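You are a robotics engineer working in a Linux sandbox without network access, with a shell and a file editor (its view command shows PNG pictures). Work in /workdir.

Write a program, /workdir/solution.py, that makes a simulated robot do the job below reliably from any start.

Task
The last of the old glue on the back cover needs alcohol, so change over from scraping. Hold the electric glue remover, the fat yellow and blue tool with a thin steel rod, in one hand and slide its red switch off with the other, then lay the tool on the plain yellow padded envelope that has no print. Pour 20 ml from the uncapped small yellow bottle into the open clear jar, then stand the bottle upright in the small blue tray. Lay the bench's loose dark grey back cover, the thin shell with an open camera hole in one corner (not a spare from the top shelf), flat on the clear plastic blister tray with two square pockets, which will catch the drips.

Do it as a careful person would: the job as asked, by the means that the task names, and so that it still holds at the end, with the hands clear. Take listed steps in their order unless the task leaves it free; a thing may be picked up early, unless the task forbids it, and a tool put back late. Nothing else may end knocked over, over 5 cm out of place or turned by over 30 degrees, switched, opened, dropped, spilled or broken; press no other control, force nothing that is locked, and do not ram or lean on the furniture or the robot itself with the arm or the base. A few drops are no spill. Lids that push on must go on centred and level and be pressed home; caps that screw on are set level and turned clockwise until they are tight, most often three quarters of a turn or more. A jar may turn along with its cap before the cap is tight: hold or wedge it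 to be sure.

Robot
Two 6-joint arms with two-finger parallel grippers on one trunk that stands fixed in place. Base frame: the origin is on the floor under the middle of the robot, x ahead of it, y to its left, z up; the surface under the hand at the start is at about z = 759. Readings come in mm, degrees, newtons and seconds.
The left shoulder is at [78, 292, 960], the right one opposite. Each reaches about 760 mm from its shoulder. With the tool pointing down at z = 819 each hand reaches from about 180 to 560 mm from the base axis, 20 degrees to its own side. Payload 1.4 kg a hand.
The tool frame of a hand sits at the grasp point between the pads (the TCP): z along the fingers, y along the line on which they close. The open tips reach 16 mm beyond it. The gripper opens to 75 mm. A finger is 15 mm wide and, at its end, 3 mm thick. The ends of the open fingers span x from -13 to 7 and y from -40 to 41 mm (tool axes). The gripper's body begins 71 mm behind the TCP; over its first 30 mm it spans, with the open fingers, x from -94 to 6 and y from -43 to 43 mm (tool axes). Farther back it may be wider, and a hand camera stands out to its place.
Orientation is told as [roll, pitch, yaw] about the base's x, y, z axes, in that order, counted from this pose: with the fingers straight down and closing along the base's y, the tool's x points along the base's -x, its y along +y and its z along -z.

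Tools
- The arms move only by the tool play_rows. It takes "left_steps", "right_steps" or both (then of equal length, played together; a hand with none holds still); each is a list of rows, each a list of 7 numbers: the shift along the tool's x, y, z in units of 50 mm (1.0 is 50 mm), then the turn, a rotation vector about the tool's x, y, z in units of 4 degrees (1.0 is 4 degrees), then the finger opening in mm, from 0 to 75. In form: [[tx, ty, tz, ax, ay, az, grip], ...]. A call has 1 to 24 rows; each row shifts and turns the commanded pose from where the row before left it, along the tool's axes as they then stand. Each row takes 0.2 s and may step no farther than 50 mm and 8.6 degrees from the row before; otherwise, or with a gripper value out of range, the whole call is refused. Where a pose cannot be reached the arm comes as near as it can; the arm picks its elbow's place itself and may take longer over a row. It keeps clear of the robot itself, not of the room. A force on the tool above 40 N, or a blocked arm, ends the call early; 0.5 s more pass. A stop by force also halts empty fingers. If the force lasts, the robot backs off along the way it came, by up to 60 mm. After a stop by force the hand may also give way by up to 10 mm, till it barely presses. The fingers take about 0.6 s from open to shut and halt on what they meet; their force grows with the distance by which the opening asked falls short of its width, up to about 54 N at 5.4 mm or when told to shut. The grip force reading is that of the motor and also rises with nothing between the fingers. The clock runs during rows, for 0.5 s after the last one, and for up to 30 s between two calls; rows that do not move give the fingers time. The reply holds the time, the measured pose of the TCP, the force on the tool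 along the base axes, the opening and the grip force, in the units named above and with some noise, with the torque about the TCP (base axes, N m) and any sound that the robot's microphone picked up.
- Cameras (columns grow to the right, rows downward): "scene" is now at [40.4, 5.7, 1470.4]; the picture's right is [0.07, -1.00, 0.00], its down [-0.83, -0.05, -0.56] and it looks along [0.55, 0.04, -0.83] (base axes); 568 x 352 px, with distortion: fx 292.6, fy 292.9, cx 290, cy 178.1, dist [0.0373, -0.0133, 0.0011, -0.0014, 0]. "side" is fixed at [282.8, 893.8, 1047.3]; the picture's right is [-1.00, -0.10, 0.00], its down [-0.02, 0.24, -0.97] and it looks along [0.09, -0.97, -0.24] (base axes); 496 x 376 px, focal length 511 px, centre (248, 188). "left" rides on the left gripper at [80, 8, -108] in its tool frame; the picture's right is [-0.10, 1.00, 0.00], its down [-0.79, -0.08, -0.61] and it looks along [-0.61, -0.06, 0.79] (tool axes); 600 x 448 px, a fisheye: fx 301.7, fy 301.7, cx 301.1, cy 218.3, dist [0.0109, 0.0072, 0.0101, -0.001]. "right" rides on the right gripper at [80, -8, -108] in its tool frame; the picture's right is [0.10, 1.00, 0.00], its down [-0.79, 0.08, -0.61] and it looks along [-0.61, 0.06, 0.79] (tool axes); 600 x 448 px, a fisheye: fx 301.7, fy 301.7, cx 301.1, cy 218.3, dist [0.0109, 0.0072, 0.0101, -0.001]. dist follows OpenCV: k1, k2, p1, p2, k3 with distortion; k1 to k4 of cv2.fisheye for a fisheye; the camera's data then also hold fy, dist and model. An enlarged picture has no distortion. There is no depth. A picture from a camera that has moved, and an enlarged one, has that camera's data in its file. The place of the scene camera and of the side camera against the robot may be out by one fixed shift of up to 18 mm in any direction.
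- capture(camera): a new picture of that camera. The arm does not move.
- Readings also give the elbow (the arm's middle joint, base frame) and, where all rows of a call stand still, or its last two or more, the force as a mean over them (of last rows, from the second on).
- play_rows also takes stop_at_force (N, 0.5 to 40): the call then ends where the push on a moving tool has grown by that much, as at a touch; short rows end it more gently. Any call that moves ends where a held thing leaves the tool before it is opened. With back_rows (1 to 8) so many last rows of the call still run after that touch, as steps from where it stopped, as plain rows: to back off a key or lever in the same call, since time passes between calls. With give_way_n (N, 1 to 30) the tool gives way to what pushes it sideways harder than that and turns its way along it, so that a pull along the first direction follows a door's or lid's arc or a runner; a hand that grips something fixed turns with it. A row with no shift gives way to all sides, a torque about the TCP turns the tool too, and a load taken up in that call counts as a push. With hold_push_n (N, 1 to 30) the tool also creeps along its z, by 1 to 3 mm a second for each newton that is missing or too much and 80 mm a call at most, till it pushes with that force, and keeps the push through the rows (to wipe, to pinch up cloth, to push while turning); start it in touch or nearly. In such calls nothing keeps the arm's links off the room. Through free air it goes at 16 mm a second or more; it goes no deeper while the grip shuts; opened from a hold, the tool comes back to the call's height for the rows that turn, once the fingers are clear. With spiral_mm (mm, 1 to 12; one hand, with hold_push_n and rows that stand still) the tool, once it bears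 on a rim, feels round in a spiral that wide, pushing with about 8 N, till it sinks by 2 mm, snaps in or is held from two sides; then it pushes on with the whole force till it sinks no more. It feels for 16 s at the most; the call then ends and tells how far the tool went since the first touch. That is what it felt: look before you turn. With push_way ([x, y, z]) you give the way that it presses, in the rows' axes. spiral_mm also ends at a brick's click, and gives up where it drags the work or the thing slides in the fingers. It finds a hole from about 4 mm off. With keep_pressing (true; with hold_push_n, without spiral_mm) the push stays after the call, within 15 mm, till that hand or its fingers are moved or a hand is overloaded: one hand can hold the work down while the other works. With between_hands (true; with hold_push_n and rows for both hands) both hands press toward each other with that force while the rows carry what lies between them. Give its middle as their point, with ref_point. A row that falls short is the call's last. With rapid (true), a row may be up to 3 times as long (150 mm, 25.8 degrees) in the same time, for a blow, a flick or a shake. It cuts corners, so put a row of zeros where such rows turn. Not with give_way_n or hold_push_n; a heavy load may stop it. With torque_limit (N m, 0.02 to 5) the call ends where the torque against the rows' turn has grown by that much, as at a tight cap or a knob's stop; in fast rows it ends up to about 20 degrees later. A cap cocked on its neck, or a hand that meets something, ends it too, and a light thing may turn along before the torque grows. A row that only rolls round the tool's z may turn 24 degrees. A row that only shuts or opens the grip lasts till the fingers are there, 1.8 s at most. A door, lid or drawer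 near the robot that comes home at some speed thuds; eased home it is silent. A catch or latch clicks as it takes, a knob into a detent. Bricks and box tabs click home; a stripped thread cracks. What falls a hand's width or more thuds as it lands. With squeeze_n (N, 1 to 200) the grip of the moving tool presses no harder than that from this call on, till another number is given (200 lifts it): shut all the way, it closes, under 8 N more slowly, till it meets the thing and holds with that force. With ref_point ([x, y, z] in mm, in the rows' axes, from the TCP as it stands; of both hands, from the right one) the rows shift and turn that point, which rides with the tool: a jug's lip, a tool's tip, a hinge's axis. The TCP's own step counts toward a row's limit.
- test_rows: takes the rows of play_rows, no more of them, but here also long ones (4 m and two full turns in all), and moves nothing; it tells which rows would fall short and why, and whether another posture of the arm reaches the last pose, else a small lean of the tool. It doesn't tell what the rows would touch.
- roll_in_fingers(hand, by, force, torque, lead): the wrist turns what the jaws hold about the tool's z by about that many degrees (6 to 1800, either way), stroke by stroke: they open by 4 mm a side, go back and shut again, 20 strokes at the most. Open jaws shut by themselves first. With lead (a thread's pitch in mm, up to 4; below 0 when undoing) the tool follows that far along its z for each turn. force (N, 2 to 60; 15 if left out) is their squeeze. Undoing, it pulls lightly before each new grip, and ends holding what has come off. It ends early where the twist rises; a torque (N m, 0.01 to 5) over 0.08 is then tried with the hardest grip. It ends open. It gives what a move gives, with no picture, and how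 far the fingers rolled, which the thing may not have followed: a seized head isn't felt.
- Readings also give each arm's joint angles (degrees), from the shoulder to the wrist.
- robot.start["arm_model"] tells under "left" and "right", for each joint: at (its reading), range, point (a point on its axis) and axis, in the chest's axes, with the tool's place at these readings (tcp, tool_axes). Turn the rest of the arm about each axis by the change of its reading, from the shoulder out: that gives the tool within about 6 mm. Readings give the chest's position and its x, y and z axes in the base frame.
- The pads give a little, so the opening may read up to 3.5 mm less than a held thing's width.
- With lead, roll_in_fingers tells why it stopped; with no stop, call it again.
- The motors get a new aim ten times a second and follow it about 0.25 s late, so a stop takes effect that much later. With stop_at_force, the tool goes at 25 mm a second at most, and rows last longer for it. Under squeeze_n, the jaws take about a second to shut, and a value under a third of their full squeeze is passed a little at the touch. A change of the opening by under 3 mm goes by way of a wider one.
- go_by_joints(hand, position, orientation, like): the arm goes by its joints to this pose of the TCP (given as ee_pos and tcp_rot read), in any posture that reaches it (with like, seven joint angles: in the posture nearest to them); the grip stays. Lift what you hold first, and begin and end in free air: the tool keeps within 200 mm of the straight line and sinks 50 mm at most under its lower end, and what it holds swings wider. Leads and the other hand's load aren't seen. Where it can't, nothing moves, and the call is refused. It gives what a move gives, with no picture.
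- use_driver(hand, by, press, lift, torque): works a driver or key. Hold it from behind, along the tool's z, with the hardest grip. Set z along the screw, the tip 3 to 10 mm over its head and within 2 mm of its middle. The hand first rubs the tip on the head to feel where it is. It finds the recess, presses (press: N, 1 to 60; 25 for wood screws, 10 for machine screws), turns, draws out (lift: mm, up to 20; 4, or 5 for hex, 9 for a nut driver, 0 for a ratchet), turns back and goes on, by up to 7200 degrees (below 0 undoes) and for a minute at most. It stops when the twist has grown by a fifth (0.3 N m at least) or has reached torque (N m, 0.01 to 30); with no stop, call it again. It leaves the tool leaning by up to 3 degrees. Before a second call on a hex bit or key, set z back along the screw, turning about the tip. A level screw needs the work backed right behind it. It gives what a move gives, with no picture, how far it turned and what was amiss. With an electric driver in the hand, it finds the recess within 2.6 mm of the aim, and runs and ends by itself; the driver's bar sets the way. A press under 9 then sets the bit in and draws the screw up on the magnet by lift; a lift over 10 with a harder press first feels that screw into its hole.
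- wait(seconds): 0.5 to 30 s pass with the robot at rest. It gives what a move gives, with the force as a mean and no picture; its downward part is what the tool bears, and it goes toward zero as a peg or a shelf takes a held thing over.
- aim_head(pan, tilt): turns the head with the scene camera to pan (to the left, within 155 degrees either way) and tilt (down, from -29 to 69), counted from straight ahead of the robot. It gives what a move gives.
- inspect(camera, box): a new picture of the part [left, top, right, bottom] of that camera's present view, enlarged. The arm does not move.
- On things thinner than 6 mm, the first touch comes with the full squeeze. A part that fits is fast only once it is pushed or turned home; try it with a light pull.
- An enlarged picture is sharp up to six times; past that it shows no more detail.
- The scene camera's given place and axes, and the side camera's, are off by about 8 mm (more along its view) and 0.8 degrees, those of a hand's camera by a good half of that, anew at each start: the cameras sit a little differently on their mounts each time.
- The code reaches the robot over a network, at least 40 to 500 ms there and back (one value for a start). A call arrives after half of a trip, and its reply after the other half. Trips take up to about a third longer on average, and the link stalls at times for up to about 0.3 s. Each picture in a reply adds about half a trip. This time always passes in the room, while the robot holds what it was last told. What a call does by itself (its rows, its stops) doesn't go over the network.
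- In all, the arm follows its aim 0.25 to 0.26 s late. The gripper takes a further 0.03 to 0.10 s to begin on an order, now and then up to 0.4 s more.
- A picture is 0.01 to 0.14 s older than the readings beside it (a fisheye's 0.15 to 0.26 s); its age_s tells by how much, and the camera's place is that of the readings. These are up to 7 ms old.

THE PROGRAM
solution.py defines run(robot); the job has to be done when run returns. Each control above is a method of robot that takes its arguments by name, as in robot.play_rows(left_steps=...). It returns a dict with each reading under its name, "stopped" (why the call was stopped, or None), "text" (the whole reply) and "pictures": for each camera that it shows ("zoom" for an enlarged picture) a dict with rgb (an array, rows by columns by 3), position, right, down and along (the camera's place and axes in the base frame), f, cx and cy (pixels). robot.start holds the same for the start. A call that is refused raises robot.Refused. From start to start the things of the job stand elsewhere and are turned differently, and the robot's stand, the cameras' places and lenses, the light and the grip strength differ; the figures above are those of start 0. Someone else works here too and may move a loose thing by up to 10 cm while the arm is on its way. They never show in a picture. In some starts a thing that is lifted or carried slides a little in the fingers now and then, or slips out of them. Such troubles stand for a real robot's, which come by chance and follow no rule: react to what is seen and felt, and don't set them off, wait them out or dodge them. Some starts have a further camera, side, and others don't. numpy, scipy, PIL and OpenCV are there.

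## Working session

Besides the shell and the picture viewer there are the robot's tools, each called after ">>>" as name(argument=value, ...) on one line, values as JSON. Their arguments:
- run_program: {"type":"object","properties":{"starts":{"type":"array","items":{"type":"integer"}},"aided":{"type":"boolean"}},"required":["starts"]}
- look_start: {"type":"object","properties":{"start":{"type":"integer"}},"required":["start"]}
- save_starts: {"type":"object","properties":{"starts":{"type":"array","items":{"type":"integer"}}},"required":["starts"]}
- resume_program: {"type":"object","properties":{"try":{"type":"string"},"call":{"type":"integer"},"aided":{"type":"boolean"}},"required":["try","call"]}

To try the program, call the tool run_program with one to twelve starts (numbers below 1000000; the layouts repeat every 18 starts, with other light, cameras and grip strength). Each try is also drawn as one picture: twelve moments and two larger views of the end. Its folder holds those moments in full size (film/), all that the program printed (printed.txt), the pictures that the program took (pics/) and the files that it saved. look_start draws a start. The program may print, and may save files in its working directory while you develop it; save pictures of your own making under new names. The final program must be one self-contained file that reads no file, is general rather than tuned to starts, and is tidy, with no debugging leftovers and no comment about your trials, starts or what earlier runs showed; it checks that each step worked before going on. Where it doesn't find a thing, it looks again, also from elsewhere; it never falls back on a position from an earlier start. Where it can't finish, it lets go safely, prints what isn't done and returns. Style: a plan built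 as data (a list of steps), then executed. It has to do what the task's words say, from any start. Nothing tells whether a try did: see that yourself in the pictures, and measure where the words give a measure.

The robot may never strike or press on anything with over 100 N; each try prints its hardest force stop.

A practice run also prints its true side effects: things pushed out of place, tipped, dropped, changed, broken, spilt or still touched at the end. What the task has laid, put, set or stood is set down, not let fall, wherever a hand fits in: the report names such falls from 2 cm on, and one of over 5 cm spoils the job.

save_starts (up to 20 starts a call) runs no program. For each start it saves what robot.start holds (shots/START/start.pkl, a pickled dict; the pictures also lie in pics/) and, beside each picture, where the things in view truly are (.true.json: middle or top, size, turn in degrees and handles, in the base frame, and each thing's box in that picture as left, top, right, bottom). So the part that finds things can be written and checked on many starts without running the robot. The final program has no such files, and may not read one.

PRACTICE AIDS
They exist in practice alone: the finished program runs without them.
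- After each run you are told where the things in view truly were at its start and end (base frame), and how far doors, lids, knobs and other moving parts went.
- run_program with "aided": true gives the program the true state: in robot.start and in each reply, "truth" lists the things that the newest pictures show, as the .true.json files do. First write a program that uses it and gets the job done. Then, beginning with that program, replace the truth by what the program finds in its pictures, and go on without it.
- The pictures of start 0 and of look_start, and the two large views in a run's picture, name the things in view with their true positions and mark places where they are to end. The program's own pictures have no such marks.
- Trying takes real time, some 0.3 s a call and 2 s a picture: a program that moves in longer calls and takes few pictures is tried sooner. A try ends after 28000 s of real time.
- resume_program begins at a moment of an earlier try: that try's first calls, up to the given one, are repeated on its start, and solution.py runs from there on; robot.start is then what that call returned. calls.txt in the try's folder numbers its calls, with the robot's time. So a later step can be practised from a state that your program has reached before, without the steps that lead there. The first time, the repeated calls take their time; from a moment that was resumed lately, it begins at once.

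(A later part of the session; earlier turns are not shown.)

>>> run_program(starts=[102,103,104,105,106,107,108,109,110,111,112,113])

```text
start 102: the program ran to its end; ended at 480 s after 338 calls; force stops 0; side effects: none; picture: runs/036_start102/film.png
truly, at the start (base frame, mm): electric glue remover middle [633.0, 179.0, 772.0], turned -38.0 degrees; wide padded envelope middle [359.0, 306.0, 761.0], turned 158.0 degrees; yellow needle bottle middle [417.0, -98.0, 806.0], turned -81.0 degrees; alcohol jar middle [462.0, 87.0, 791.0], turned 127.0 degrees; screw tray middle [362.0, 70.0, 765.0], turned 125.0 degrees; phone back cover middle [336.0, -330.0, 760.0], turned 157.0 degrees; two-pocket blister tray middle [511.0, -265.0, 761.0], turned 176.0 degrees; charging cable middle [636.0, -352.0, 762.0]; replacement screen middle [708.0, -207.0, 761.0], turned -29.0 degrees; clamping rubber band middle [745.0, -295.0, 766.0]; rubber-banded phone middle [745.0, -295.0, 766.0], turned -24.0 degrees; charging plug middle [646.0, -49.0, 767.0], turned -9.0 degrees; charging board middle [702.0, -95.0, 761.0], turned -94.0 degrees; needle cap middle [550.0, 450.0, 783.0], turned -90.0 degrees; jar lid middle [550.0, 550.0, 765.0], turned -90.0 degrees; glue tube cap middle [780.0, -430.0, 773.0], turned -90.0 degrees
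truly, at the end (base frame, mm): electric glue remover middle [359.0, 302.0, 774.0], turned 68.0 degrees; wide padded envelope middle [360.0, 307.0, 760.0], turned 158.0 degrees; yellow needle bottle middle [362.0, 72.0, 809.0], turned -44.0 degrees; alcohol jar middle [462.0, 87.0, 791.0], turned 127.0 degrees; screw tray middle [362.0, 70.0, 765.0], turned 124.0 degrees; phone back cover middle [506.0, -268.0, 764.0], turned -5.0 degrees; two-pocket blister tray middle [508.0, -266.0, 761.0], turned 176.0 degrees; glue remover rod middle [388.0, 374.0, 775.0], turned to 656180.2 degrees (shut 0.0, open 360.0); needle cap middle [550.0, 450.0, 783.0], turned -90.0 degrees; jar lid middle [550.0, 550.0, 765.0], turned -90.0 degrees; charging cable middle [636.0, -352.0, 762.0]
truly, parts that move: glue remover switch slides from 0 (shut) to 6 (open) mm: 6 at the start, 0 to 6 on the way, -0 at the end; screwdriver swivel turns from 0 (shut) to 360 (open) degrees: 0 at the start, 0 to 0 on the way, 0 at the end; glue remover rod turns from 0 (shut) to 360 (open) degrees: 281484 at the start, 281484 to 656180 on the way, 656180 at the end; charging port slides from 0 (shut) to 0 (open) mm: -0 at the start, -0 to -0 on the way, -0 at the end; top pedestal drawer slides from 0 (shut) to 455 (open) mm: 0 at the start, 0 to 0 on the way, 0 at the end
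Done: 18.8 of 20 ml poured
279 take the cover is no longer where it was seen

start 103: the program ran to its end; ended at 555 s after 326 calls; force stops 0; side effects: back cover on the floor; back cover was dropped, not set down; phone back cover was let fall 83 cm into its place; picture: runs/036_start103/film.png
truly, at the start (base frame, mm): electric glue remover middle [583.0, 229.0, 772.0], turned -38.0 degrees; glue remover switch middle [582.0, 229.0, 787.0], slid to 6.0 (shut 0.0, open 6.0); wide padded envelope middle [318.0, 362.0, 761.0], turned 176.0 degrees; yellow needle bottle middle [400.0, -7.0, 806.0], turned 149.0 degrees; alcohol jar middle [477.0, 115.0, 791.0], turned 137.0 degrees; screw tray middle [271.0, 155.0, 765.0], turned -2.0 degrees; phone back cover middle [298.0, -119.0, 760.0], turned 103.0 degrees; two-pocket blister tray middle [470.0, -223.0, 761.0], turned -159.0 degrees; charging cable middle [587.0, -303.0, 763.0]; replacement screen middle [658.0, -157.0, 761.0], turned -29.0 degrees; clamping rubber band middle [695.0, -245.0, 766.0]; rubber-banded phone middle [695.0, -245.0, 766.0], turned -24.0 degrees; glue tube cap middle [730.0, -380.0, 773.0], turned -90.0 degrees; charging board middle [652.0, -45.0, 761.0], turned -94.0 degrees; charging plug middle [596.0, 1.0, 767.0], turned -9.0 degrees; needle cap middle [500.0, 500.0, 783.0], turned -90.0 degrees
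truly, at the end (base frame, mm): electric glue remover middle [320.0, 363.0, 774.0], turned 87.0 degrees; wide padded envelope middle [318.0, 362.0, 760.0], turned 176.0 degrees; yellow needle bottle middle [268.0, 153.0, 809.0], turned -32.0 degrees; alcohol jar middle [477.0, 115.0, 791.0], turned 137.0 degrees; screw tray middle [271.0, 155.0, 765.0], turned -2.0 degrees; phone back cover middle [280.0, -224.0, 1.0], turned 52.0 degrees; two-pocket blister tray middle [470.0, -223.0, 761.0], turned -159.0 degrees; glue remover rod middle [325.0, 440.0, 775.0], turned to 610607.1 degrees (shut 0.0, open 360.0); needle cap middle [500.0, 500.0, 783.0], turned -90.0 degrees; jar lid middle [500.0, 600.0, 765.0], turned -90.0 degrees; charging cable middle [587.0, -303.0, 763.0]
truly, parts that move: glue remover switch slides from 0 (shut) to 6 (open) mm: 6 at the start, 0 to 6 on the way, 0 at the end; screwdriver swivel turns from 0 (shut) to 360 (open) degrees: 0 at the start, 0 to 0 on the way, 0 at the end; glue remover rod turns from 0 (shut) to 360 (open) degrees: 286121 at the start, 286121 to 610607 on the way, 610607 at the end; charging port slides from 0 (shut) to 0 (open) mm: -0 at the start, -0 to -0 on the way, -0 at the end; glue tube nozzle slides from 0 (shut) to 0 (open) mm: -0 at the start, -0 to -0 on the way, -0 at the end
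Done: 19.3 of 20 ml poured
287 lay the cover is not in the hand
294 take the cover is not where it was seen
305 take the right arm was stopped on its way
309 take the right arm was stopped on its way
313 take the right arm was stopped on its way
325 take the cover is not where it was seen
Not done: lay the back cover on the blister tray (the cover is not where it was seen)

start 104: the program ran to its end; ended at 447 s after 335 calls; force stops 0; side effects: none; picture: runs/036_start104/film.png
truly, at the start (base frame, mm): electric glue remover middle [633.0, 229.0, 772.0], turned -38.0 degrees; wide padded envelope middle [364.0, 382.0, 761.0], turned -28.0 degrees; yellow needle bottle middle [455.0, 105.0, 806.0], turned -163.0 degrees; alcohol jar middle [517.0, 227.0, 791.0], turned 53.0 degrees; screw tray middle [398.0, 26.0, 765.0], turned -15.0 degrees; phone back cover middle [350.0, -196.0, 760.0], turned -17.0 degrees; two-pocket blister tray middle [531.0, -205.0, 762.0], turned 65.0 degrees; charging cable middle [636.0, -300.0, 763.0]; replacement screen middle [708.0, -157.0, 761.0], turned -29.0 degrees; clamping rubber band middle [745.0, -245.0, 766.0]; rubber-banded phone middle [745.0, -245.0, 766.0], turned -24.0 degrees; glue tube cap middle [780.0, -380.0, 773.0], turned -90.0 degrees; charging plug middle [646.0, 1.0, 767.0], turned -9.0 degrees; charging board middle [702.0, -45.0, 761.0], turned -94.0 degrees; glue tube middle [790.0, -117.0, 772.0], turned -66.0 degrees
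truly, at the end (base frame, mm): electric glue remover middle [363.0, 376.0, 774.0], turned 62.0 degrees; wide padded envelope middle [364.0, 382.0, 760.0], turned -28.0 degrees; yellow needle bottle middle [401.0, 26.0, 809.0], turned -168.0 degrees; alcohol jar middle [517.0, 227.0, 791.0], turned 53.0 degrees; screw tray middle [398.0, 26.0, 765.0], turned -15.0 degrees; phone back cover middle [534.0, -204.0, 768.0], turned -124.0 degrees; two-pocket blister tray middle [532.0, -206.0, 762.0], turned 65.0 degrees; glue remover rod middle [399.0, 444.0, 775.0], turned to 612362.1 degrees (shut 0.0, open 360.0); needle cap middle [550.0, 500.0, 783.0], turned -90.0 degrees; jar lid middle [550.0, 600.0, 765.0], turned -90.0 degrees
truly, parts that move: glue remover switch slides from 0 (shut) to 6 (open) mm: 6 at the start, -0 to 6 on the way, 0 at the end; screwdriver swivel turns from 0 (shut) to 360 (open) degrees: 0 at the start, 0 to 0 on the way, 0 at the end; glue remover rod turns from 0 (shut) to 360 (open) degrees: 282023 at the start, 282023 to 612362 on the way, 612362 at the end; charging port slides from 0 (shut) to 0 (open) mm: -0 at the start, -0 to -0 on the way, -0 at the end; glue tube nozzle slides from 0 (shut) to 0 (open) mm: -0 at the start, -0 to -0 on the way, -0 at the end
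Done: 19.5 of 20 ml poured

start 105: the program ran to its end; ended at 473 s after 329 calls; force stops 0; side effects: none; picture: runs/036_start105/film.png
truly, at the start (base frame, mm): electric glue remover middle [583.0, 179.0, 772.0], turned -38.0 degrees; wide padded envelope middle [402.0, 332.0, 761.0], turned 80.0 degrees; yellow needle bottle middle [412.0, -51.0, 806.0], turned 84.0 degrees; alcohol jar middle [381.0, 30.0, 791.0], turned -22.0 degrees; screw tray middle [333.0, -65.0, 765.0], turned 10.0 degrees; phone back cover middle [323.0, -265.0, 760.0], turned -31.0 degrees; two-pocket blister tray middle [470.0, -180.0, 761.0], turned -161.0 degrees; charging cable middle [586.0, -352.0, 763.0]; replacement screen middle [658.0, -207.0, 761.0], turned -29.0 degrees; clamping rubber band middle [695.0, -295.0, 766.0]; rubber-banded phone middle [695.0, -295.0, 766.0], turned -24.0 degrees; charging plug middle [596.0, -49.0, 767.0], turned -9.0 degrees; charging board middle [652.0, -95.0, 761.0], turned -94.0 degrees; glue tube cap middle [730.0, -430.0, 773.0], turned -90.0 degrees; glue tube middle [740.0, -167.0, 772.0], turned -66.0 degrees; SIM tray middle [691.0, -66.0, 763.0], turned -103.0 degrees
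truly, at the end (base frame, mm): electric glue remover middle [404.0, 332.0, 774.0], turned -10.0 degrees; wide padded envelope middle [402.0, 332.0, 760.0], turned 80.0 degrees; yellow needle bottle middle [331.0, -65.0, 809.0], turned 99.0 degrees; alcohol jar middle [381.0, 30.0, 791.0], turned -22.0 degrees; screw tray middle [333.0, -65.0, 765.0], turned 10.0 degrees; phone back cover middle [467.0, -183.0, 767.0], turned 19.0 degrees; two-pocket blister tray middle [470.0, -182.0, 761.0], turned -161.0 degrees; needle cap middle [500.0, 450.0, 783.0], turned -90.0 degrees; jar lid middle [500.0, 550.0, 765.0], turned -90.0 degrees; glue remover rod middle [480.0, 318.0, 775.0], turned to 644931.9 degrees (shut 0.0, open 360.0); charging cable middle [586.0, -353.0, 763.0]
truly, parts that move: glue remover switch slides from 0 (shut) to 6 (open) mm: 6 at the start, -0 to 6 on the way, 0 at the end; screwdriver swivel turns from 0 (shut) to 360 (open) degrees: 0 at the start, 0 to 0 on the way, 0 at the end; glue remover rod turns from 0 (shut) to 360 (open) degrees: 287577 at the start, 287577 to 644932 on the way, 644932 at the end; charging port slides from 0 (shut) to 0 (open) mm: -0 at the start, -0 to -0 on the way, -0 at the end
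Done: 19.4 of 20 ml poured

start 106: the program ran to its end; ended at 411 s after 321 calls; force stops 0; side effects: none; picture: runs/036_start106/film.png
truly, at the start (base frame, mm): electric glue remover middle [583.0, 179.0, 772.0], turned -38.0 degrees; glue remover switch middle [582.0, 179.0, 787.0], slid to 6.0 (shut 0.0, open 6.0); wide padded envelope middle [448.0, 305.0, 761.0], turned 2.0 degrees; yellow needle bottle middle [440.0, -16.0, 806.0], turned 112.0 degrees; alcohol jar middle [408.0, 128.0, 791.0], turned -172.0 degrees; screw tray middle [273.0, -30.0, 765.0], turned -148.0 degrees; phone back cover middle [295.0, -181.0, 760.0], turned -19.0 degrees; two-pocket blister tray middle [435.0, -286.0, 761.0], turned -1.0 degrees; charging cable middle [585.0, -351.0, 762.0]; replacement screen middle [658.0, -207.0, 761.0], turned -29.0 degrees; clamping rubber band middle [695.0, -295.0, 766.0]; rubber-banded phone middle [695.0, -295.0, 766.0], turned -24.0 degrees; charging plug middle [596.0, -49.0, 767.0], turned -9.0 degrees; charging board middle [652.0, -95.0, 761.0], turned -94.0 degrees; glue tube cap middle [730.0, -430.0, 773.0], turned -90.0 degrees; glue tube middle [740.0, -167.0, 772.0], turned -66.0 degrees
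truly, at the end (base frame, mm): electric glue remover middle [448.0, 309.0, 774.0], turned -73.0 degrees; glue remover switch middle [446.0, 316.0, 789.0], slid to 0.0 (shut 0.0, open 6.0); wide padded envelope middle [448.0, 305.0, 760.0], turned 2.0 degrees; yellow needle bottle middle [272.0, -31.0, 809.0], turned -87.0 degrees; alcohol jar middle [408.0, 128.0, 791.0], turned -172.0 degrees; screw tray middle [273.0, -30.0, 765.0], turned -148.0 degrees; phone back cover middle [433.0, -279.0, 764.0], turned 178.0 degrees; two-pocket blister tray middle [436.0, -286.0, 761.0], turned -1.0 degrees; needle cap middle [500.0, 450.0, 783.0], turned -90.0 degrees; jar lid middle [500.0, 550.0, 765.0], turned -90.0 degrees; glue remover rod middle [470.0, 235.0, 775.0], turned to 624938.2 degrees (shut 0.0, open 360.0); charging cable middle [585.0, -351.0, 762.0]
truly, parts that move: glue remover switch slides from 0 (shut) to 6 (open) mm: 6 at the start, -0 to 6 on the way, 0 at the end; screwdriver swivel turns from 0 (shut) to 360 (open) degrees: 0 at the start, 0 to 0 on the way, 0 at the end; glue remover rod turns from 0 (shut) to 360 (open) degrees: 268867 at the start, 268867 to 624938 on the way, 624938 at the end; charging port slides from 0 (shut) to 0 (open) mm: -0 at the start, -0 to -0 on the way, -0 at the end
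Done: 19.2 of 20 ml poured

start 107: the program ran to its end; ended at 458 s after 309 calls; force stops 0; side effects: none; picture: runs/036_start107/film.png
truly, at the start (base frame, mm): electric glue remover middle [583.0, 179.0, 772.0], turned -38.0 degrees; glue remover switch middle [582.0, 179.0, 787.0], slid to 6.0 (shut 0.0, open 6.0); wide padded envelope middle [393.0, 240.0, 761.0], turned 178.0 degrees; yellow needle bottle middle [394.0, -47.0, 806.0], turned 77.0 degrees; alcohol jar middle [410.0, 73.0, 791.0], turned -19.0 degrees; screw tray middle [266.0, -105.0, 765.0], turned -82.0 degrees; phone back cover middle [301.0, -302.0, 760.0], turned 2.0 degrees; two-pocket blister tray middle [453.0, -198.0, 761.0], turned -177.0 degrees; charging cable middle [585.0, -351.0, 762.0]; replacement screen middle [658.0, -207.0, 761.0], turned -29.0 degrees; clamping rubber band middle [695.0, -295.0, 766.0]; rubber-banded phone middle [695.0, -295.0, 766.0], turned -24.0 degrees; charging plug middle [596.0, -49.0, 767.0], turned -9.0 degrees; needle cap middle [500.0, 450.0, 783.0], turned -90.0 degrees; jar lid middle [500.0, 550.0, 765.0], turned -90.0 degrees; glue tube cap middle [730.0, -430.0, 773.0], turned -90.0 degrees
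truly, at the end (base frame, mm): electric glue remover middle [393.0, 246.0, 774.0], turned -92.0 degrees; wide padded envelope middle [392.0, 240.0, 760.0], turned 178.0 degrees; yellow needle bottle middle [259.0, -113.0, 809.0], turned -86.0 degrees; alcohol jar middle [410.0, 73.0, 791.0], turned -19.0 degrees; screw tray middle [265.0, -107.0, 765.0], turned -83.0 degrees; phone back cover middle [449.0, -197.0, 764.0], turned 3.0 degrees; two-pocket blister tray middle [449.0, -197.0, 761.0], turned -177.0 degrees; needle cap middle [500.0, 450.0, 783.0], turned -90.0 degrees; jar lid middle [500.0, 550.0, 765.0], turned -90.0 degrees; glue remover rod middle [390.0, 169.0, 775.0], turned to 618673.6 degrees (shut 0.0, open 360.0); charging cable middle [585.0, -351.0, 762.0]
truly, parts that move: glue remover switch slides from 0 (shut) to 6 (open) mm: 6 at the start, -0 to 6 on the way, 0 at the end; screwdriver swivel turns from 0 (shut) to 360 (open) degrees: 0 at the start, 0 to 0 on the way, 0 at the end; glue remover rod turns from 0 (shut) to 360 (open) degrees: 284558 at the start, 284558 to 618674 on the way, 618674 at the end; charging port slides from 0 (shut) to 0 (open) mm: -0 at the start, -0 to -0 on the way, -0 at the end
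Done: 18.8 of 20 ml poured

start 108: the program ran to its end; ended at 476 s after 319 calls; force stops 0; side effects: none; picture: runs/036_start108/film.png
truly, at the start (base frame, mm): electric glue remover middle [583.0, 179.0, 772.0], turned -38.0 degrees; glue remover switch middle [582.0, 179.0, 787.0], slid to 6.0 (shut 0.0, open 6.0); wide padded envelope middle [284.0, 321.0, 761.0], turned -171.0 degrees; yellow needle bottle middle [477.0, 3.0, 806.0], turned 17.0 degrees; alcohol jar middle [481.0, 126.0, 791.0], turned -105.0 degrees; screw tray middle [357.0, 145.0, 765.0], turned 178.0 degrees; phone back cover middle [304.0, -244.0, 760.0], turned 8.0 degrees; two-pocket blister tray middle [483.0, -223.0, 762.0], turned -61.0 degrees; charging cable middle [585.0, -346.0, 763.0]; replacement screen middle [658.0, -207.0, 761.0], turned -29.0 degrees; clamping rubber band middle [695.0, -295.0, 766.0]; rubber-banded phone middle [695.0, -295.0, 766.0], turned -24.0 degrees; charging plug middle [596.0, -49.0, 767.0], turned -9.0 degrees; charging board middle [652.0, -95.0, 761.0], turned -94.0 degrees; glue tube cap middle [730.0, -430.0, 773.0], turned -90.0 degrees; glue tube middle [740.0, -167.0, 772.0], turned -66.0 degrees
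truly, at the end (base frame, mm): electric glue remover middle [283.0, 325.0, 774.0], turned -66.0 degrees; wide padded envelope middle [284.0, 321.0, 760.0], turned -171.0 degrees; yellow needle bottle middle [359.0, 148.0, 809.0], turned 60.0 degrees; alcohol jar middle [481.0, 126.0, 791.0], turned -105.0 degrees; screw tray middle [357.0, 145.0, 765.0], turned 178.0 degrees; phone back cover middle [483.0, -227.0, 767.0], turned 121.0 degrees; two-pocket blister tray middle [485.0, -226.0, 762.0], turned -59.0 degrees; glue remover rod middle [315.0, 254.0, 775.0], turned to 638308.4 degrees (shut 0.0, open 360.0); needle cap middle [500.0, 450.0, 783.0], turned -90.0 degrees; jar lid middle [500.0, 550.0, 765.0], turned -90.0 degrees; charging cable middle [591.0, -323.0, 765.0]
truly, parts that move: glue remover switch slides from 0 (shut) to 6 (open) mm: 6 at the start, -0 to 6 on the way, 0 at the end; screwdriver swivel turns from 0 (shut) to 360 (open) degrees: 0 at the start, 0 to 0 on the way, 0 at the end; glue remover rod turns from 0 (shut) to 360 (open) degrees: 293562 at the start, 293562 to 638308 on the way, 638308 at the end; charging port slides from 0 (shut) to 0 (open) mm: -0 at the start, -0 to -0 on the way, -0 at the end
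Done: 19.5 of 20 ml poured

start 109: the program ran to its end; ended at 500 s after 315 calls; force stops 0; side effects: none; picture: runs/036_start109/film.png
truly, at the start (base frame, mm): electric glue remover middle [583.0, 179.0, 772.0], turned -38.0 degrees; wide padded envelope middle [316.0, 384.0, 761.0], turned -53.0 degrees; yellow needle bottle middle [440.0, -11.0, 806.0], turned -85.0 degrees; alcohol jar middle [401.0, 152.0, 791.0], turned 131.0 degrees; screw tray middle [329.0, -92.0, 765.0], turned 154.0 degrees; phone back cover middle [406.0, -294.0, 760.0], turned -77.0 degrees; two-pocket blister tray middle [476.0, -149.0, 762.0], turned 100.0 degrees; charging cable middle [585.0, -351.0, 763.0]; replacement screen middle [658.0, -207.0, 761.0], turned -29.0 degrees; clamping rubber band middle [695.0, -295.0, 766.0]; rubber-banded phone middle [695.0, -295.0, 766.0], turned -24.0 degrees; glue tube cap middle [730.0, -430.0, 773.0], turned -90.0 degrees; glue tube middle [740.0, -167.0, 772.0], turned -66.0 degrees; green screwdriver middle [773.0, -192.0, 766.0], turned 99.0 degrees; red silicone mat top [688.0, 25.0, 762.0], turned -90.0 degrees; screwdriver swivel middle [765.0, -135.0, 769.0], turned to -0.0 degrees (shut 0.0, open 360.0)
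truly, at the end (base frame, mm): electric glue remover middle [315.0, 378.0, 774.0], turned 52.0 degrees; wide padded envelope middle [317.0, 384.0, 760.0], turned -53.0 degrees; yellow needle bottle middle [328.0, -95.0, 809.0], turned 83.0 degrees; alcohol jar middle [401.0, 152.0, 791.0], turned 131.0 degrees; screw tray middle [329.0, -92.0, 765.0], turned 154.0 degrees; phone back cover middle [482.0, -149.0, 767.0], turned -71.0 degrees; two-pocket blister tray middle [476.0, -146.0, 762.0], turned 100.0 degrees; glue remover rod middle [363.0, 439.0, 774.0], turned to 696922.0 degrees (shut 0.0, open 360.0); needle cap middle [500.0, 450.0, 783.0], turned -90.0 degrees; jar lid middle [500.0, 550.0, 765.0], turned -90.0 degrees; charging cable middle [585.0, -351.0, 763.0]
truly, parts that move: screwdriver swivel turns from 0 (shut) to 360 (open) degrees: -0 at the start, -0 to -0 on the way, -0 at the end; glue remover switch slides from 0 (shut) to 6 (open) mm: 6 at the start, -0 to 6 on the way, 0 at the end; glue remover rod turns from 0 (shut) to 360 (open) degrees: 296312 at the start, 296312 to 696922 on the way, 696922 at the end; charging port slides from 0 (shut) to 0 (open) mm: -0.1 at the start, -0.1 to -0.1 on the way, -0.1 at the end; screwdriver swivel turns from 0 (shut) to 360 (open) degrees: 0 at the start, 0 to 0 on the way, 0 at the end; screwdriver swivel turns from 0 (shut) to 360 (open) degrees: -0 at the start, -0 to -0 on the way, -0 at the end; glue tube nozzle slides from 0 (shut) to 0 (open) mm: -0 at the start, -0 to -0 on the way, -0 at the end
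Done: 19.9 of 20 ml poured

start 110: the program ran to its end; ended at 557 s after 321 calls; force stops 0; side effects: none; picture: runs/036_start110/film.png
truly, at the start (base frame, mm): electric glue remover middle [583.0, 179.0, 772.0], turned -38.0 degrees; wide padded envelope middle [360.0, 312.0, 761.0], turned -32.0 degrees; yellow needle bottle middle [357.0, -78.0, 806.0], turned -57.0 degrees; alcohol jar middle [413.0, 49.0, 791.0], turned -117.0 degrees; screw tray middle [277.0, 31.0, 765.0], turned 13.0 degrees; phone back cover middle [305.0, -244.0, 760.0], turned -28.0 degrees; two-pocket blister tray middle [451.0, -220.0, 761.0], turned 178.0 degrees; charging cable middle [585.0, -351.0, 762.0]; replacement screen middle [658.0, -207.0, 761.0], turned -29.0 degrees; clamping rubber band middle [695.0, -295.0, 766.0]; rubber-banded phone middle [695.0, -295.0, 766.0], turned -24.0 degrees; charging plug middle [596.0, -49.0, 767.0], turned -9.0 degrees; needle cap middle [500.0, 450.0, 783.0], turned -90.0 degrees; glue tube cap middle [730.0, -430.0, 773.0], turned -90.0 degrees; jar lid middle [500.0, 550.0, 765.0], turned -90.0 degrees; glue tube middle [740.0, -167.0, 772.0], turned -66.0 degrees
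truly, at the end (base frame, mm): electric glue remover middle [363.0, 309.0, 774.0], turned 57.0 degrees; wide padded envelope middle [362.0, 312.0, 760.0], turned -31.0 degrees; yellow needle bottle middle [275.0, 27.0, 809.0], turned 159.0 degrees; alcohol jar middle [413.0, 49.0, 791.0], turned -117.0 degrees; screw tray middle [277.0, 31.0, 765.0], turned 13.0 degrees; phone back cover middle [445.0, -222.0, 764.0], turned -1.0 degrees; two-pocket blister tray middle [446.0, -220.0, 761.0], turned 179.0 degrees; glue remover rod middle [405.0, 374.0, 775.0], turned to 752168.3 degrees (shut 0.0, open 360.0); needle cap middle [500.0, 450.0, 783.0], turned -90.0 degrees; jar lid middle [500.0, 550.0, 765.0], turned -90.0 degrees; charging cable middle [585.0, -351.0, 762.0]
truly, parts that move: glue remover switch slides from 0 (shut) to 6 (open) mm: 6 at the start, 0 to 6 on the way, 0 at the end; screwdriver swivel turns from 0 (shut) to 360 (open) degrees: 0 at the start, 0 to 0 on the way, 0 at the end; glue remover rod turns from 0 (shut) to 360 (open) degrees: 308875 at the start, 308875 to 752168 on the way, 752168 at the end; charging port slides from 0 (shut) to 0 (open) mm: -0 at the start, -0 to -0 on the way, -0 at the end
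Done: 19.4 of 20 ml poured

start 111: the program ran to its end; ended at 483 s after 342 calls; force stops 0; side effects: bottle yellow tipped; spilled 11 ml or g; bottle yellow was dropped, not set down; something was spilt; picture: runs/036_start111/film.png
truly, at the start (base frame, mm): electric glue remover middle [583.0, 179.0, 772.0], turned -38.0 degrees; glue remover switch middle [582.0, 179.0, 787.0], slid to 6.0 (shut 0.0, open 6.0); wide padded envelope middle [347.0, 313.0, 761.0], turned 78.0 degrees; yellow needle bottle middle [428.0, -133.0, 806.0], turned 128.0 degrees; alcohol jar middle [360.0, 147.0, 791.0], turned 82.0 degrees; screw tray middle [389.0, 3.0, 765.0], turned -169.0 degrees; phone back cover middle [303.0, -103.0, 760.0], turned 72.0 degrees; two-pocket blister tray middle [478.0, -288.0, 761.0], turned -91.0 degrees; charging cable middle [586.0, -347.0, 763.0]; replacement screen middle [658.0, -207.0, 761.0], turned -29.0 degrees; clamping rubber band middle [695.0, -295.0, 766.0]; rubber-banded phone middle [695.0, -295.0, 766.0], turned -24.0 degrees; charging plug middle [596.0, -49.0, 767.0], turned -9.0 degrees; charging board middle [652.0, -95.0, 761.0], turned -94.0 degrees; glue tube cap middle [730.0, -430.0, 773.0], turned -90.0 degrees; needle cap middle [500.0, 450.0, 783.0], turned -90.0 degrees
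truly, at the end (base frame, mm): electric glue remover middle [348.0, 318.0, 774.0], turned -28.0 degrees; wide padded envelope middle [347.0, 313.0, 760.0], turned 78.0 degrees; yellow needle bottle middle [424.0, 479.0, 776.0], turned -11.0 degrees; alcohol jar middle [360.0, 147.0, 791.0], turned 82.0 degrees; screw tray middle [389.0, 3.0, 765.0], turned -169.0 degrees; phone back cover middle [478.0, -289.0, 767.0], turned 87.0 degrees; two-pocket blister tray middle [477.0, -284.0, 761.0], turned -92.0 degrees; needle cap middle [500.0, 450.0, 783.0], turned -90.0 degrees; glue remover rod middle [416.0, 282.0, 775.0], turned to 619471.6 degrees (shut 0.0, open 360.0); jar lid middle [500.0, 550.0, 765.0], turned -90.0 degrees; charging cable middle [586.0, -347.0, 763.0]
truly, parts that move: glue remover switch slides from 0 (shut) to 6 (open) mm: 6 at the start, 0 to 6 on the way, 0 at the end; screwdriver swivel turns from 0 (shut) to 360 (open) degrees: 0 at the start, 0 to 0 on the way, 0 at the end; glue remover rod turns from 0 (shut) to 360 (open) degrees: 277009 at the start, 277009 to 619472 on the way, 619472 at the end; charging port slides from 0 (shut) to 0 (open) mm: -0 at the start, -0 to -0 on the way, -0 at the end; glue tube nozzle slides from 0 (shut) to 0 (open) mm: -0 at the start, -0 to -0 on the way, -0 at the end; separator mains switch slides from 0 (shut) to 8 (open) mm: 8 at the start, 8 to 8 on the way, 8 at the end; vacuum switch slides from 0 (shut) to 8 (open) mm: -0 at the start, -0 to -0 on the way, -0 at the end
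Done: 19.3 of 20 ml poured
246 lay the bottle is not in the hand
253 take the bottle is not where it was seen
277 take the bottle is not to be seen
277 take the bottle is not to be seen
277 take the bottle is not to be seen
277 take the bottle is not to be seen
Not done: stand the bottle in the blue tray (the bottle is not to be seen)
287 take the cover is no longer where it was seen

start 112: the program ran to its end; ended at 495 s after 325 calls; force stops 0; side effects: none; picture: runs/036_start112/film.png
truly, at the start (base frame, mm): electric glue remover middle [633.0, 179.0, 772.0], turned -38.0 degrees; wide padded envelope middle [422.0, 328.0, 761.0], turned 32.0 degrees; yellow needle bottle middle [393.0, -68.0, 806.0], turned -110.0 degrees; alcohol jar middle [468.0, -18.0, 791.0], turned -171.0 degrees; screw tray middle [378.0, 109.0, 765.0], turned 53.0 degrees; phone back cover middle [323.0, -272.0, 760.0], turned 14.0 degrees; two-pocket blister tray middle [510.0, -218.0, 761.0], turned 37.0 degrees; charging cable middle [636.0, -351.0, 763.0]; replacement screen middle [708.0, -207.0, 761.0], turned -29.0 degrees; clamping rubber band middle [745.0, -295.0, 766.0]; rubber-banded phone middle [745.0, -295.0, 766.0], turned -24.0 degrees; charging plug middle [646.0, -49.0, 767.0], turned -9.0 degrees; charging board middle [702.0, -95.0, 761.0], turned -94.0 degrees; needle cap middle [550.0, 450.0, 783.0], turned -90.0 degrees; jar lid middle [550.0, 550.0, 765.0], turned -90.0 degrees; glue tube cap middle [780.0, -430.0, 773.0], turned -90.0 degrees
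truly, at the end (base frame, mm): electric glue remover middle [421.0, 332.0, 774.0], turned -58.0 degrees; wide padded envelope middle [422.0, 328.0, 760.0], turned 32.0 degrees; yellow needle bottle middle [375.0, 107.0, 809.0], turned 89.0 degrees; alcohol jar middle [468.0, -18.0, 791.0], turned -171.0 degrees; screw tray middle [378.0, 109.0, 765.0], turned 53.0 degrees; phone back cover middle [509.0, -206.0, 766.0], turned 46.0 degrees; two-pocket blister tray middle [519.0, -209.0, 761.0], turned 36.0 degrees; glue remover rod middle [462.0, 266.0, 775.0], turned to 667330.8 degrees (shut 0.0, open 360.0); needle cap middle [550.0, 450.0, 783.0], turned -90.0 degrees; jar lid middle [550.0, 550.0, 765.0], turned -90.0 degrees
truly, parts that move: glue remover switch slides from 0 (shut) to 6 (open) mm: 6 at the start, 0 to 6 on the way, 0 at the end; screwdriver swivel turns from 0 (shut) to 360 (open) degrees: 0 at the start, 0 to 0 on the way, 0 at the end; glue remover rod turns from 0 (shut) to 360 (open) degrees: 296204 at the start, 296204 to 667331 on the way, 667331 at the end; charging port slides from 0 (shut) to 0 (open) mm: -0 at the start, -0 to -0 on the way, 0 at the end
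Done: 20.8 of 20 ml poured

start 113: the program ran to its end; ended at 407 s after 317 calls; force stops 0; side effects: none; picture: runs/036_start113/film.png
truly, at the start (base frame, mm): electric glue remover middle [533.0, 179.0, 772.0], turned -38.0 degrees; glue remover switch middle [532.0, 179.0, 787.0], slid to 6.0 (shut 0.0, open 6.0); wide padded envelope middle [410.0, 338.0, 761.0], turned -59.0 degrees; yellow needle bottle middle [325.0, -120.0, 806.0], turned -22.0 degrees; alcohol jar middle [389.0, -3.0, 791.0], turned 6.0 degrees; screw tray middle [281.0, 7.0, 765.0], turned 104.0 degrees; phone back cover middle [256.0, -235.0, 760.0], turned 169.0 degrees; two-pocket blister tray middle [400.0, -277.0, 761.0], turned 168.0 degrees; charging cable middle [535.0, -351.0, 762.0]; needle cap middle [450.0, 450.0, 783.0], turned -90.0 degrees; replacement screen middle [608.0, -207.0, 761.0], turned -29.0 degrees; screwdriver swivel middle [592.0, 169.0, 768.0], turned to 0.0 degrees (shut 0.0, open 360.0); clamping rubber band middle [645.0, -295.0, 766.0]; rubber-banded phone middle [645.0, -295.0, 766.0], turned -24.0 degrees; jar lid middle [450.0, 550.0, 765.0], turned -90.0 degrees; glue remover rod middle [594.0, 131.0, 773.0], turned to 42295.6 degrees (shut 0.0, open 360.0)
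truly, at the end (base frame, mm): electric glue remover middle [409.0, 337.0, 774.0], turned 31.0 degrees; glue remover switch middle [403.0, 333.0, 789.0], slid to 0.0 (shut 0.0, open 6.0); wide padded envelope middle [410.0, 338.0, 760.0], turned -59.0 degrees; yellow needle bottle middle [281.0, 11.0, 809.0], turned -34.0 degrees; alcohol jar middle [389.0, -3.0, 791.0], turned 6.0 degrees; screw tray middle [281.0, 7.0, 765.0], turned 104.0 degrees; phone back cover middle [405.0, -275.0, 764.0], turned -12.0 degrees; two-pocket blister tray middle [406.0, -275.0, 761.0], turned 168.0 degrees; needle cap middle [450.0, 450.0, 783.0], turned -90.0 degrees; jar lid middle [450.0, 550.0, 765.0], turned -90.0 degrees; glue remover rod middle [476.0, 376.0, 775.0], turned to 585555.5 degrees (shut 0.0, open 360.0); charging cable middle [536.0, -352.0, 762.0]; solder reel middle [622.0, 600.0, 771.0], turned -90.0 degrees
truly, parts that move: glue remover switch slides from 0 (shut) to 6 (open) mm: 6 at the start, 0 to 6 on the way, 0 at the end; screwdriver swivel turns from 0 (shut) to 360 (open) degrees: 0 at the start, 0 to 0 on the way, 0 at the end; glue remover rod turns from 0 (shut) to 360 (open) degrees: 42295.6 at the start, 42295.6 to 585556 on the way, 585556 at the end; charging port slides from 0 (shut) to 0 (open) mm: 0 at the start, 0 to 0 on the way, 0 at the end
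Done: 20.0 of 20 ml poured
```

```bash
cd /workdir/dev; f(){ awk -v a=$2 -v b=$3 '$1>=a && $1<=b' ../runs/036_start$1/log.txt | grep -v ">> park" | sed -E 's/ +/ /g; s/ cpu.*//' | cut -c1-175; }; f 103 274 288; echo; f 111 232 247
```

```text
274 mv r lower 1 at [ 247.6 -100.3 775.2] lag [-0.1 0.1 4.6] [ 0.2 -0.5 0.2] F [-2.0, -1.2, 2.3] w 57.8 0.0 t 383.7
275 mv r lower 1 at [ 247.8 -100.4 774.9] lag [0.1 0.4 6.8] [ 0.2 -0.4 0.1] F [-1.9, -1.8, 4.5] w 57.8 0.1 t 384.6
276 mv r lower 1 at [ 247.8 -100.5 774.7] lag [0.2 0.7 8.9] [ 0.3 -0.3 0.1] F [-0.8, -1.7, 5.1] w 57.8 0.1 t 385.4
276 lowered 5.7
277 mv r grip 3 at [ 247.6 -104.5 773.7] lag [ 0. -3.3 7.9] [-0.8 -0.2 0.5] F [1.8, 1.2, 4.4] w 37.3 54.7 t 386.8
278 mv r take 5 at [ 246.6 -104.7 785.1] lag [-1. -3.5 -5.7] [-0.7 -0. 0.5] F [-0.1, -0.1, -1.1] w 37.3 55.0 t 388.5
278 >> check_hold []
279 see cover check_hold 0.70 [ 295.4 -107.8 763.9] tilt [1.2 0.3] yaw 107.8 ('d', [1.6, 0.9, -0.8])
279 see cover check_hold 0.70 [ 295.4 -107.8 763.9] tilt [1.2 0.3] yaw 107.8 
279 grip [17.9 46. 20.2] z [ -0.4 22.7 -52.6] y [57.3 -0.7 -0.7]
280 mv r take 4 at [ 246. -104.8 834.8] lag [-1.6 -3.6 -6. ] [-0.9 0.3 0.3] F [-1.0, -0.2, -2.9] w 37.3 55.5 t 391.7
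280 >> check_hold []
281 see cover check_hold 0.73 [ 294.6 -108.1 812.9] tilt [1.9 0.6] yaw 107.7 ('d', [-0.0, -0.0, -0.3])
281 see cover check_hold 0.73 [ 294.6 -108.1 812.9] tilt [1.9 0.6] yaw 107.7 
281 grip [17.9 46.1 20.2] z [ -0.4 22.4 -52.7] y [57.3 -0.7 -0.7]
281 >> lay ['cover', 'blister']
281 >> look ['right', 'blister', '']
282 # play_rows stopped in row 8 (right hand): the held thing left the tool; the commanded pose is now the measured one []
282 mv r travel 14 at [ 294.1 -155.4 908.7] lag [0. 0. 0.] [ 0. -0. 0.] F [-4.2, -0.4, -1.8] w 0.0 37.7 t 395.8
283 mv r travel 3 at [ 255.3 -117.4 917.8] lag [ 1.2 -2. -0.9] [-0.4 0.5 0.2] F [7.3, 1.8, -0.6] w 0.0 37.1 t 397.1
284 mv r travel 10 at [ 351.1 -306. 912.5] lag [ 0. 0.6 -2.8] [-0.2 0.8 0.5] F [6.4, -2.8, -1.0] w 0.0 37.4 t 399.9
285 see blister spot 0.98 [ 455.3 -223.1 759.7] tilt [ 1.9 -0.2] yaw 24.4 ('d', [-29.5, 33.0, 0.7])
286 mv r travel 7 at [ 402. -248.6 858. ] lag [ 3. -1.9 2.9] [-0.1 -0.6 -0.2] F [-0.6, -0.4, 1.3] w 0.0 37.2 t 409.0
286 >> check_hold []
287 mv r grip 3 at [ 401.4 -248.4 856.7] lag [ 2.4 -1.7 1.6] [-0.1 -0.3 -0.2] F [-0.7, -0.9, 1.5] w 74.9 0.2 t 410.6
287 !! check_hold Trouble('the cover is not in the hand')
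287 !! lay Trouble('the cover is not in the hand')
287 >> take ['cover', 'blister']
287 >> approach ['cover', 'blister']
287 >> look ['right', 'cover', '']

232 gauge 18.81 level 34.55 sharp 0.65/0.63 tilt 89.5 t 296.9
234 gauge 20.11 level 35.07 sharp 0.65/0.63 tilt 89.5 t 298.3
235 mv r tilt_by 3 at [346.7 159.1 863.5] lag [ -2.3 -3.7 -13.1] [-1. 1.4 -0.2] F [4.4, 2.8, -3.9] w 31.2 56.0 t 299.8
237 gauge 19.33 level 34.75 sharp 0.54/0.63 tilt 76.8 t 302.4
238 mv r tilt_by 11 at [341. 168.9 964.9] lag [-0.3 -0.7 2.3] [0.8 0.3 0.1] F [-0.5, -1.8, -0.6] w 31.2 56.1 t 305.5
239 mv l travel 11 at [259.8 468.5 980.8] lag [-0.2 -1.5 -4.2] [-0.6 0.3 -0.6] F [0.8, 0.4, -1.0] w 52.2 0.0 t 310.3
239 >> lay ['bottle', 'tray']
239 >> look ['right', 'tray', '']
240 # play_rows stopped in row 6 (right hand): the held thing left the tool; the commanded pose is now the measured one []
240 mv r travel 46 at [344.7 159.4 984.5] lag [0. 0. 0.] [-0. -0. -0.] F [2.7, 7.6, 2.1] w 0.1 44.5 t 312.1
241 mv r travel 3 at [342.9 122.3 992.2] lag [-1.8 2.9 -2.3] [-0.5 -0.1 0.1] F [1.4, 9.3, 3.3] w 0.1 44.3 t 313.4
243 mv r travel 42 at [253.8 -44.6 997. ] lag [ 0.4 0.5 -0.6] [-0.3 -0.4 0.7] F [3.8, 1.9, 0.1] w 0.1 44.6 t 323.2
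244 see tray spot 1.00 [404.2 16.2 774.7] tilt [-3.1 -3.9] yaw 9.0 ('d', [-0.0, 10.5, 15.7])
245 mv r travel 6 at [316.6 -22.2 938.6] lag [0.4 2. 5.4] [-0.4 -0.8 0. ] F [0.7, 1.3, 1.8] w 0.1 45.2 t 328.6
245 >> check_hold []
246 mv r grip 3 at [316.1 -22.5 937.6] lag [-0.1 1.7 4.4] [-0.1 -0.8 0.4] F [-0.8, 0.0, 1.1] w 74.9 0.1 t 330.2
246 !! check_hold Trouble('the bottle is not in the hand')
246 !! lay Trouble('the bottle is not in the hand')
246 >> take ['bottle', 'tray']
246 >> approach ['bottle', 'tray']
247 mv r travel 16 at [ 263.3 -468.3 980.3] lag [ 3.3 1.7 -4.7] [0.8 0.5 0.2] F [2.4, 0.5, -1.9] w 74.9 0.0 t 334.4
247 >> look ['left', 'bottle', '']
```

```bash
cd /workdir/dev; awk '$1>=90 && $1<=240' ../runs/036_start111/log.txt | grep -E "grip \[|mv r grip|>> (take|pour|meter)" | sed -E 's/ +/ /g; s/ cpu.*//' | cut -c1-150; awk '$1>=110 && $1<=240 && $2=="mv" && $3=="r"' ../runs/036_start111/log.txt | sed -E 's/.* w ([0-9.]+) ([0-9.]+) t.*/\1/' | tr '\n' ' '; echo; for d in ../runs/036_*; do echo -n "$(basename $d | cut -c10-): "; grep "tilt_by" $d/log.txt | tail -1 | sed -E 's/.* w ([0-9.]+) ([0-9.]+) t.*/\1 \2/' | tr '\n' ' '; awk '/>> meter/{m=1} /lay \[.bottle/{m=0} m&&/ grip \[/{l=$0} END{print l}' $d/log.txt | sed -E 's/ +/ /g'; done; grep -h "left the tool" ../runs/0[0-3]*/log.txt | wc -l; grep -l "bottle is not in the hand" ../runs/*/log.txt
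```

```text
103 >> take ['bottle', 'tray']
121 mv r grip 3 at [ 429. -133.3 809.8] lag [1.7 0.2 3.5] [ 0.3 -0.4 -0.2] F [-0.9, -0.3, 1.3] w 34.3 12.7 t 195.6
123 grip [ 0.1 -0.1 52.3] z [-31.4 -0.2 -48. ] y [ 0.1 57.3 -0.3]
125 grip [-0.5 0.5 89.8] z [-30.2 -0.3 -48.7] y [ 1.3 57.3 -1.2]
125 >> pour [20]
129 mv r grip 3 at [298.5 9.4 963.9] lag [-1.8 -1.3 -5.6] [-0.5 0.9 -0.2] F [1.4, -0.5, -1.1] w 31.2 55.7 t 212.8
130 grip [-0.1 0.5 91.2] z [-31.3 -0.6 -48. ] y [ 1.3 57.3 -1.6]
135 >> meter ['', '', 20]
137 grip [ 0.1 0.6 90.1] z [-31.3 -0.5 -48. ] y [ 1.3 57.3 -1.4]
143 grip [ 0. 0.6 90.7] z [-31.3 -0.5 -48. ] y [ 1.3 57.3 -1.4]
147 grip [ 0. 0.6 90.7] z [-31.3 -0.6 -48. ] y [ 1.2 57.3 -1.5]
151 grip [ 0.3 0.7 99.8] z [-30.9 -1.3 -48.3] y [ 1.4 57.2 -2.4]
157 grip [-0.1 1.5 90.2] z [-31.2 -2.1 -48. ] y [ 1.4 57.2 -3.4]
163 grip [ 0.4 1.5 90.4] z [-32.1 -2.2 -47.4] y [ 1.3 57.2 -3.5]
167 grip [ 0.6 1.5 90.6] z [-32.6 -2.2 -47.1] y [ 1.2 57.2 -3.5]
172 grip [ 0.5 1.5 90.5] z [-32.5 -2.1 -47.2] y [ 1.2 57.2 -3.4]
176 grip [ 0.5 1.5 90.3] z [-32.3 -2.1 -47.3] y [ 1.2 57.2 -3.4]
180 grip [ 0.4 1.5 90.3] z [-32.2 -2.1 -47.4] y [ 1.2 57.2 -3.3]
184 grip [ 0.3 1.4 90.2] z [-32.1 -2.1 -47.4] y [ 1.2 57.2 -3.3]
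188 grip [ 0.5 0.6 99.2] z [-31.2 -1.4 -48. ] y [ 1.2 57.2 -2.4]
193 grip [ 0.4 0.7 99.6] z [-31. -1.3 -48.1] y [ 1.2 57.2 -2.4]
198 grip [ 0.3 0.6 100. ] z [-30.9 -1.3 -48.3] y [ 1.3 57.2 -2.4]
74.6 74.6 74.6 74.6 74.6 74.6 74.6 74.6 74.6 34.3 34.3 31.8 31.8 31.2 31.2 31.2 31.2 31.2 31.2 31.2 31.2 31.2 31.2 31.2 31.2 31.2 31.2 31.2 31.2 31.2 31.2 31.2 31.2 31.2 31.2 31.2 31.2 31.2 31.2 31.2 31.2 31.2 31.2 31.2 31.2 31.2 31.2 31.2 31.2 0.1 
102: 33.2 53.1 205 grip [-1.2 -0.4 64.7] z [-29.7 -0.8 -49. ] y [ 0.5 57.3 -1.3]
103: 33.4 53.2 196 grip [ 0.2 0.9 62.2] z [-29.6 1.5 -49. ] y [-0.1 57.3 1.8]
104: 34.0 55.1 201 grip [-2.1 0.6 49.7] z [-30.4 1.5 -48.6] y [ 0.9 57.3 1.2]
105: 33.5 52.9 195 grip [-1.2 -0.2 47.6] z [-30.8 0.7 -48.3] y [ 1. 57.3 0.2]
106: 33.0 57.3 203 grip [-1.5 -0. 48.4] z [-30.5 -0.7 -48.5] y [-0.1 57.3 -0.7]
107: 33.0 54.2 193 grip [ 3.1 0.1 73.4] z [-28.6 0.6 -49.6] y [-0.6 57.3 1.1]
108: 34.4 52.4 195 grip [-0.5 -0.3 62.5] z [-30.2 -0.2 -48.7] y [ 0.1 57.3 -0.3]
109: 34.6 53.1 200 grip [-1.1 0.3 50.2] z [-31.3 0.2 -48. ] y [ 0.7 57.3 -0.1]
110: 34.9 48.6 207 grip [-1.7 0.5 51. ] z [-29.7 0. -49. ] y [ 0. 57.3 -0. ]
111: 31.2 56.1 198 grip [ 0.3 0.6 100. ] z [-30.9 -1.3 -48.3] y [ 1.3 57.2 -2.4]
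112: 33.2 48.4 196 grip [ 2.5 0.2 60.5] z [-28.7 -1.1 -49.6] y [-0.4 57.3 -1.1]
113: 33.6 54.5 193 grip [-2.2 0.1 48.4] z [-31.5 -0.2 -47.9] y [ 0.2 57.3 -0.3]
11
../runs/036_start111/log.txt
```

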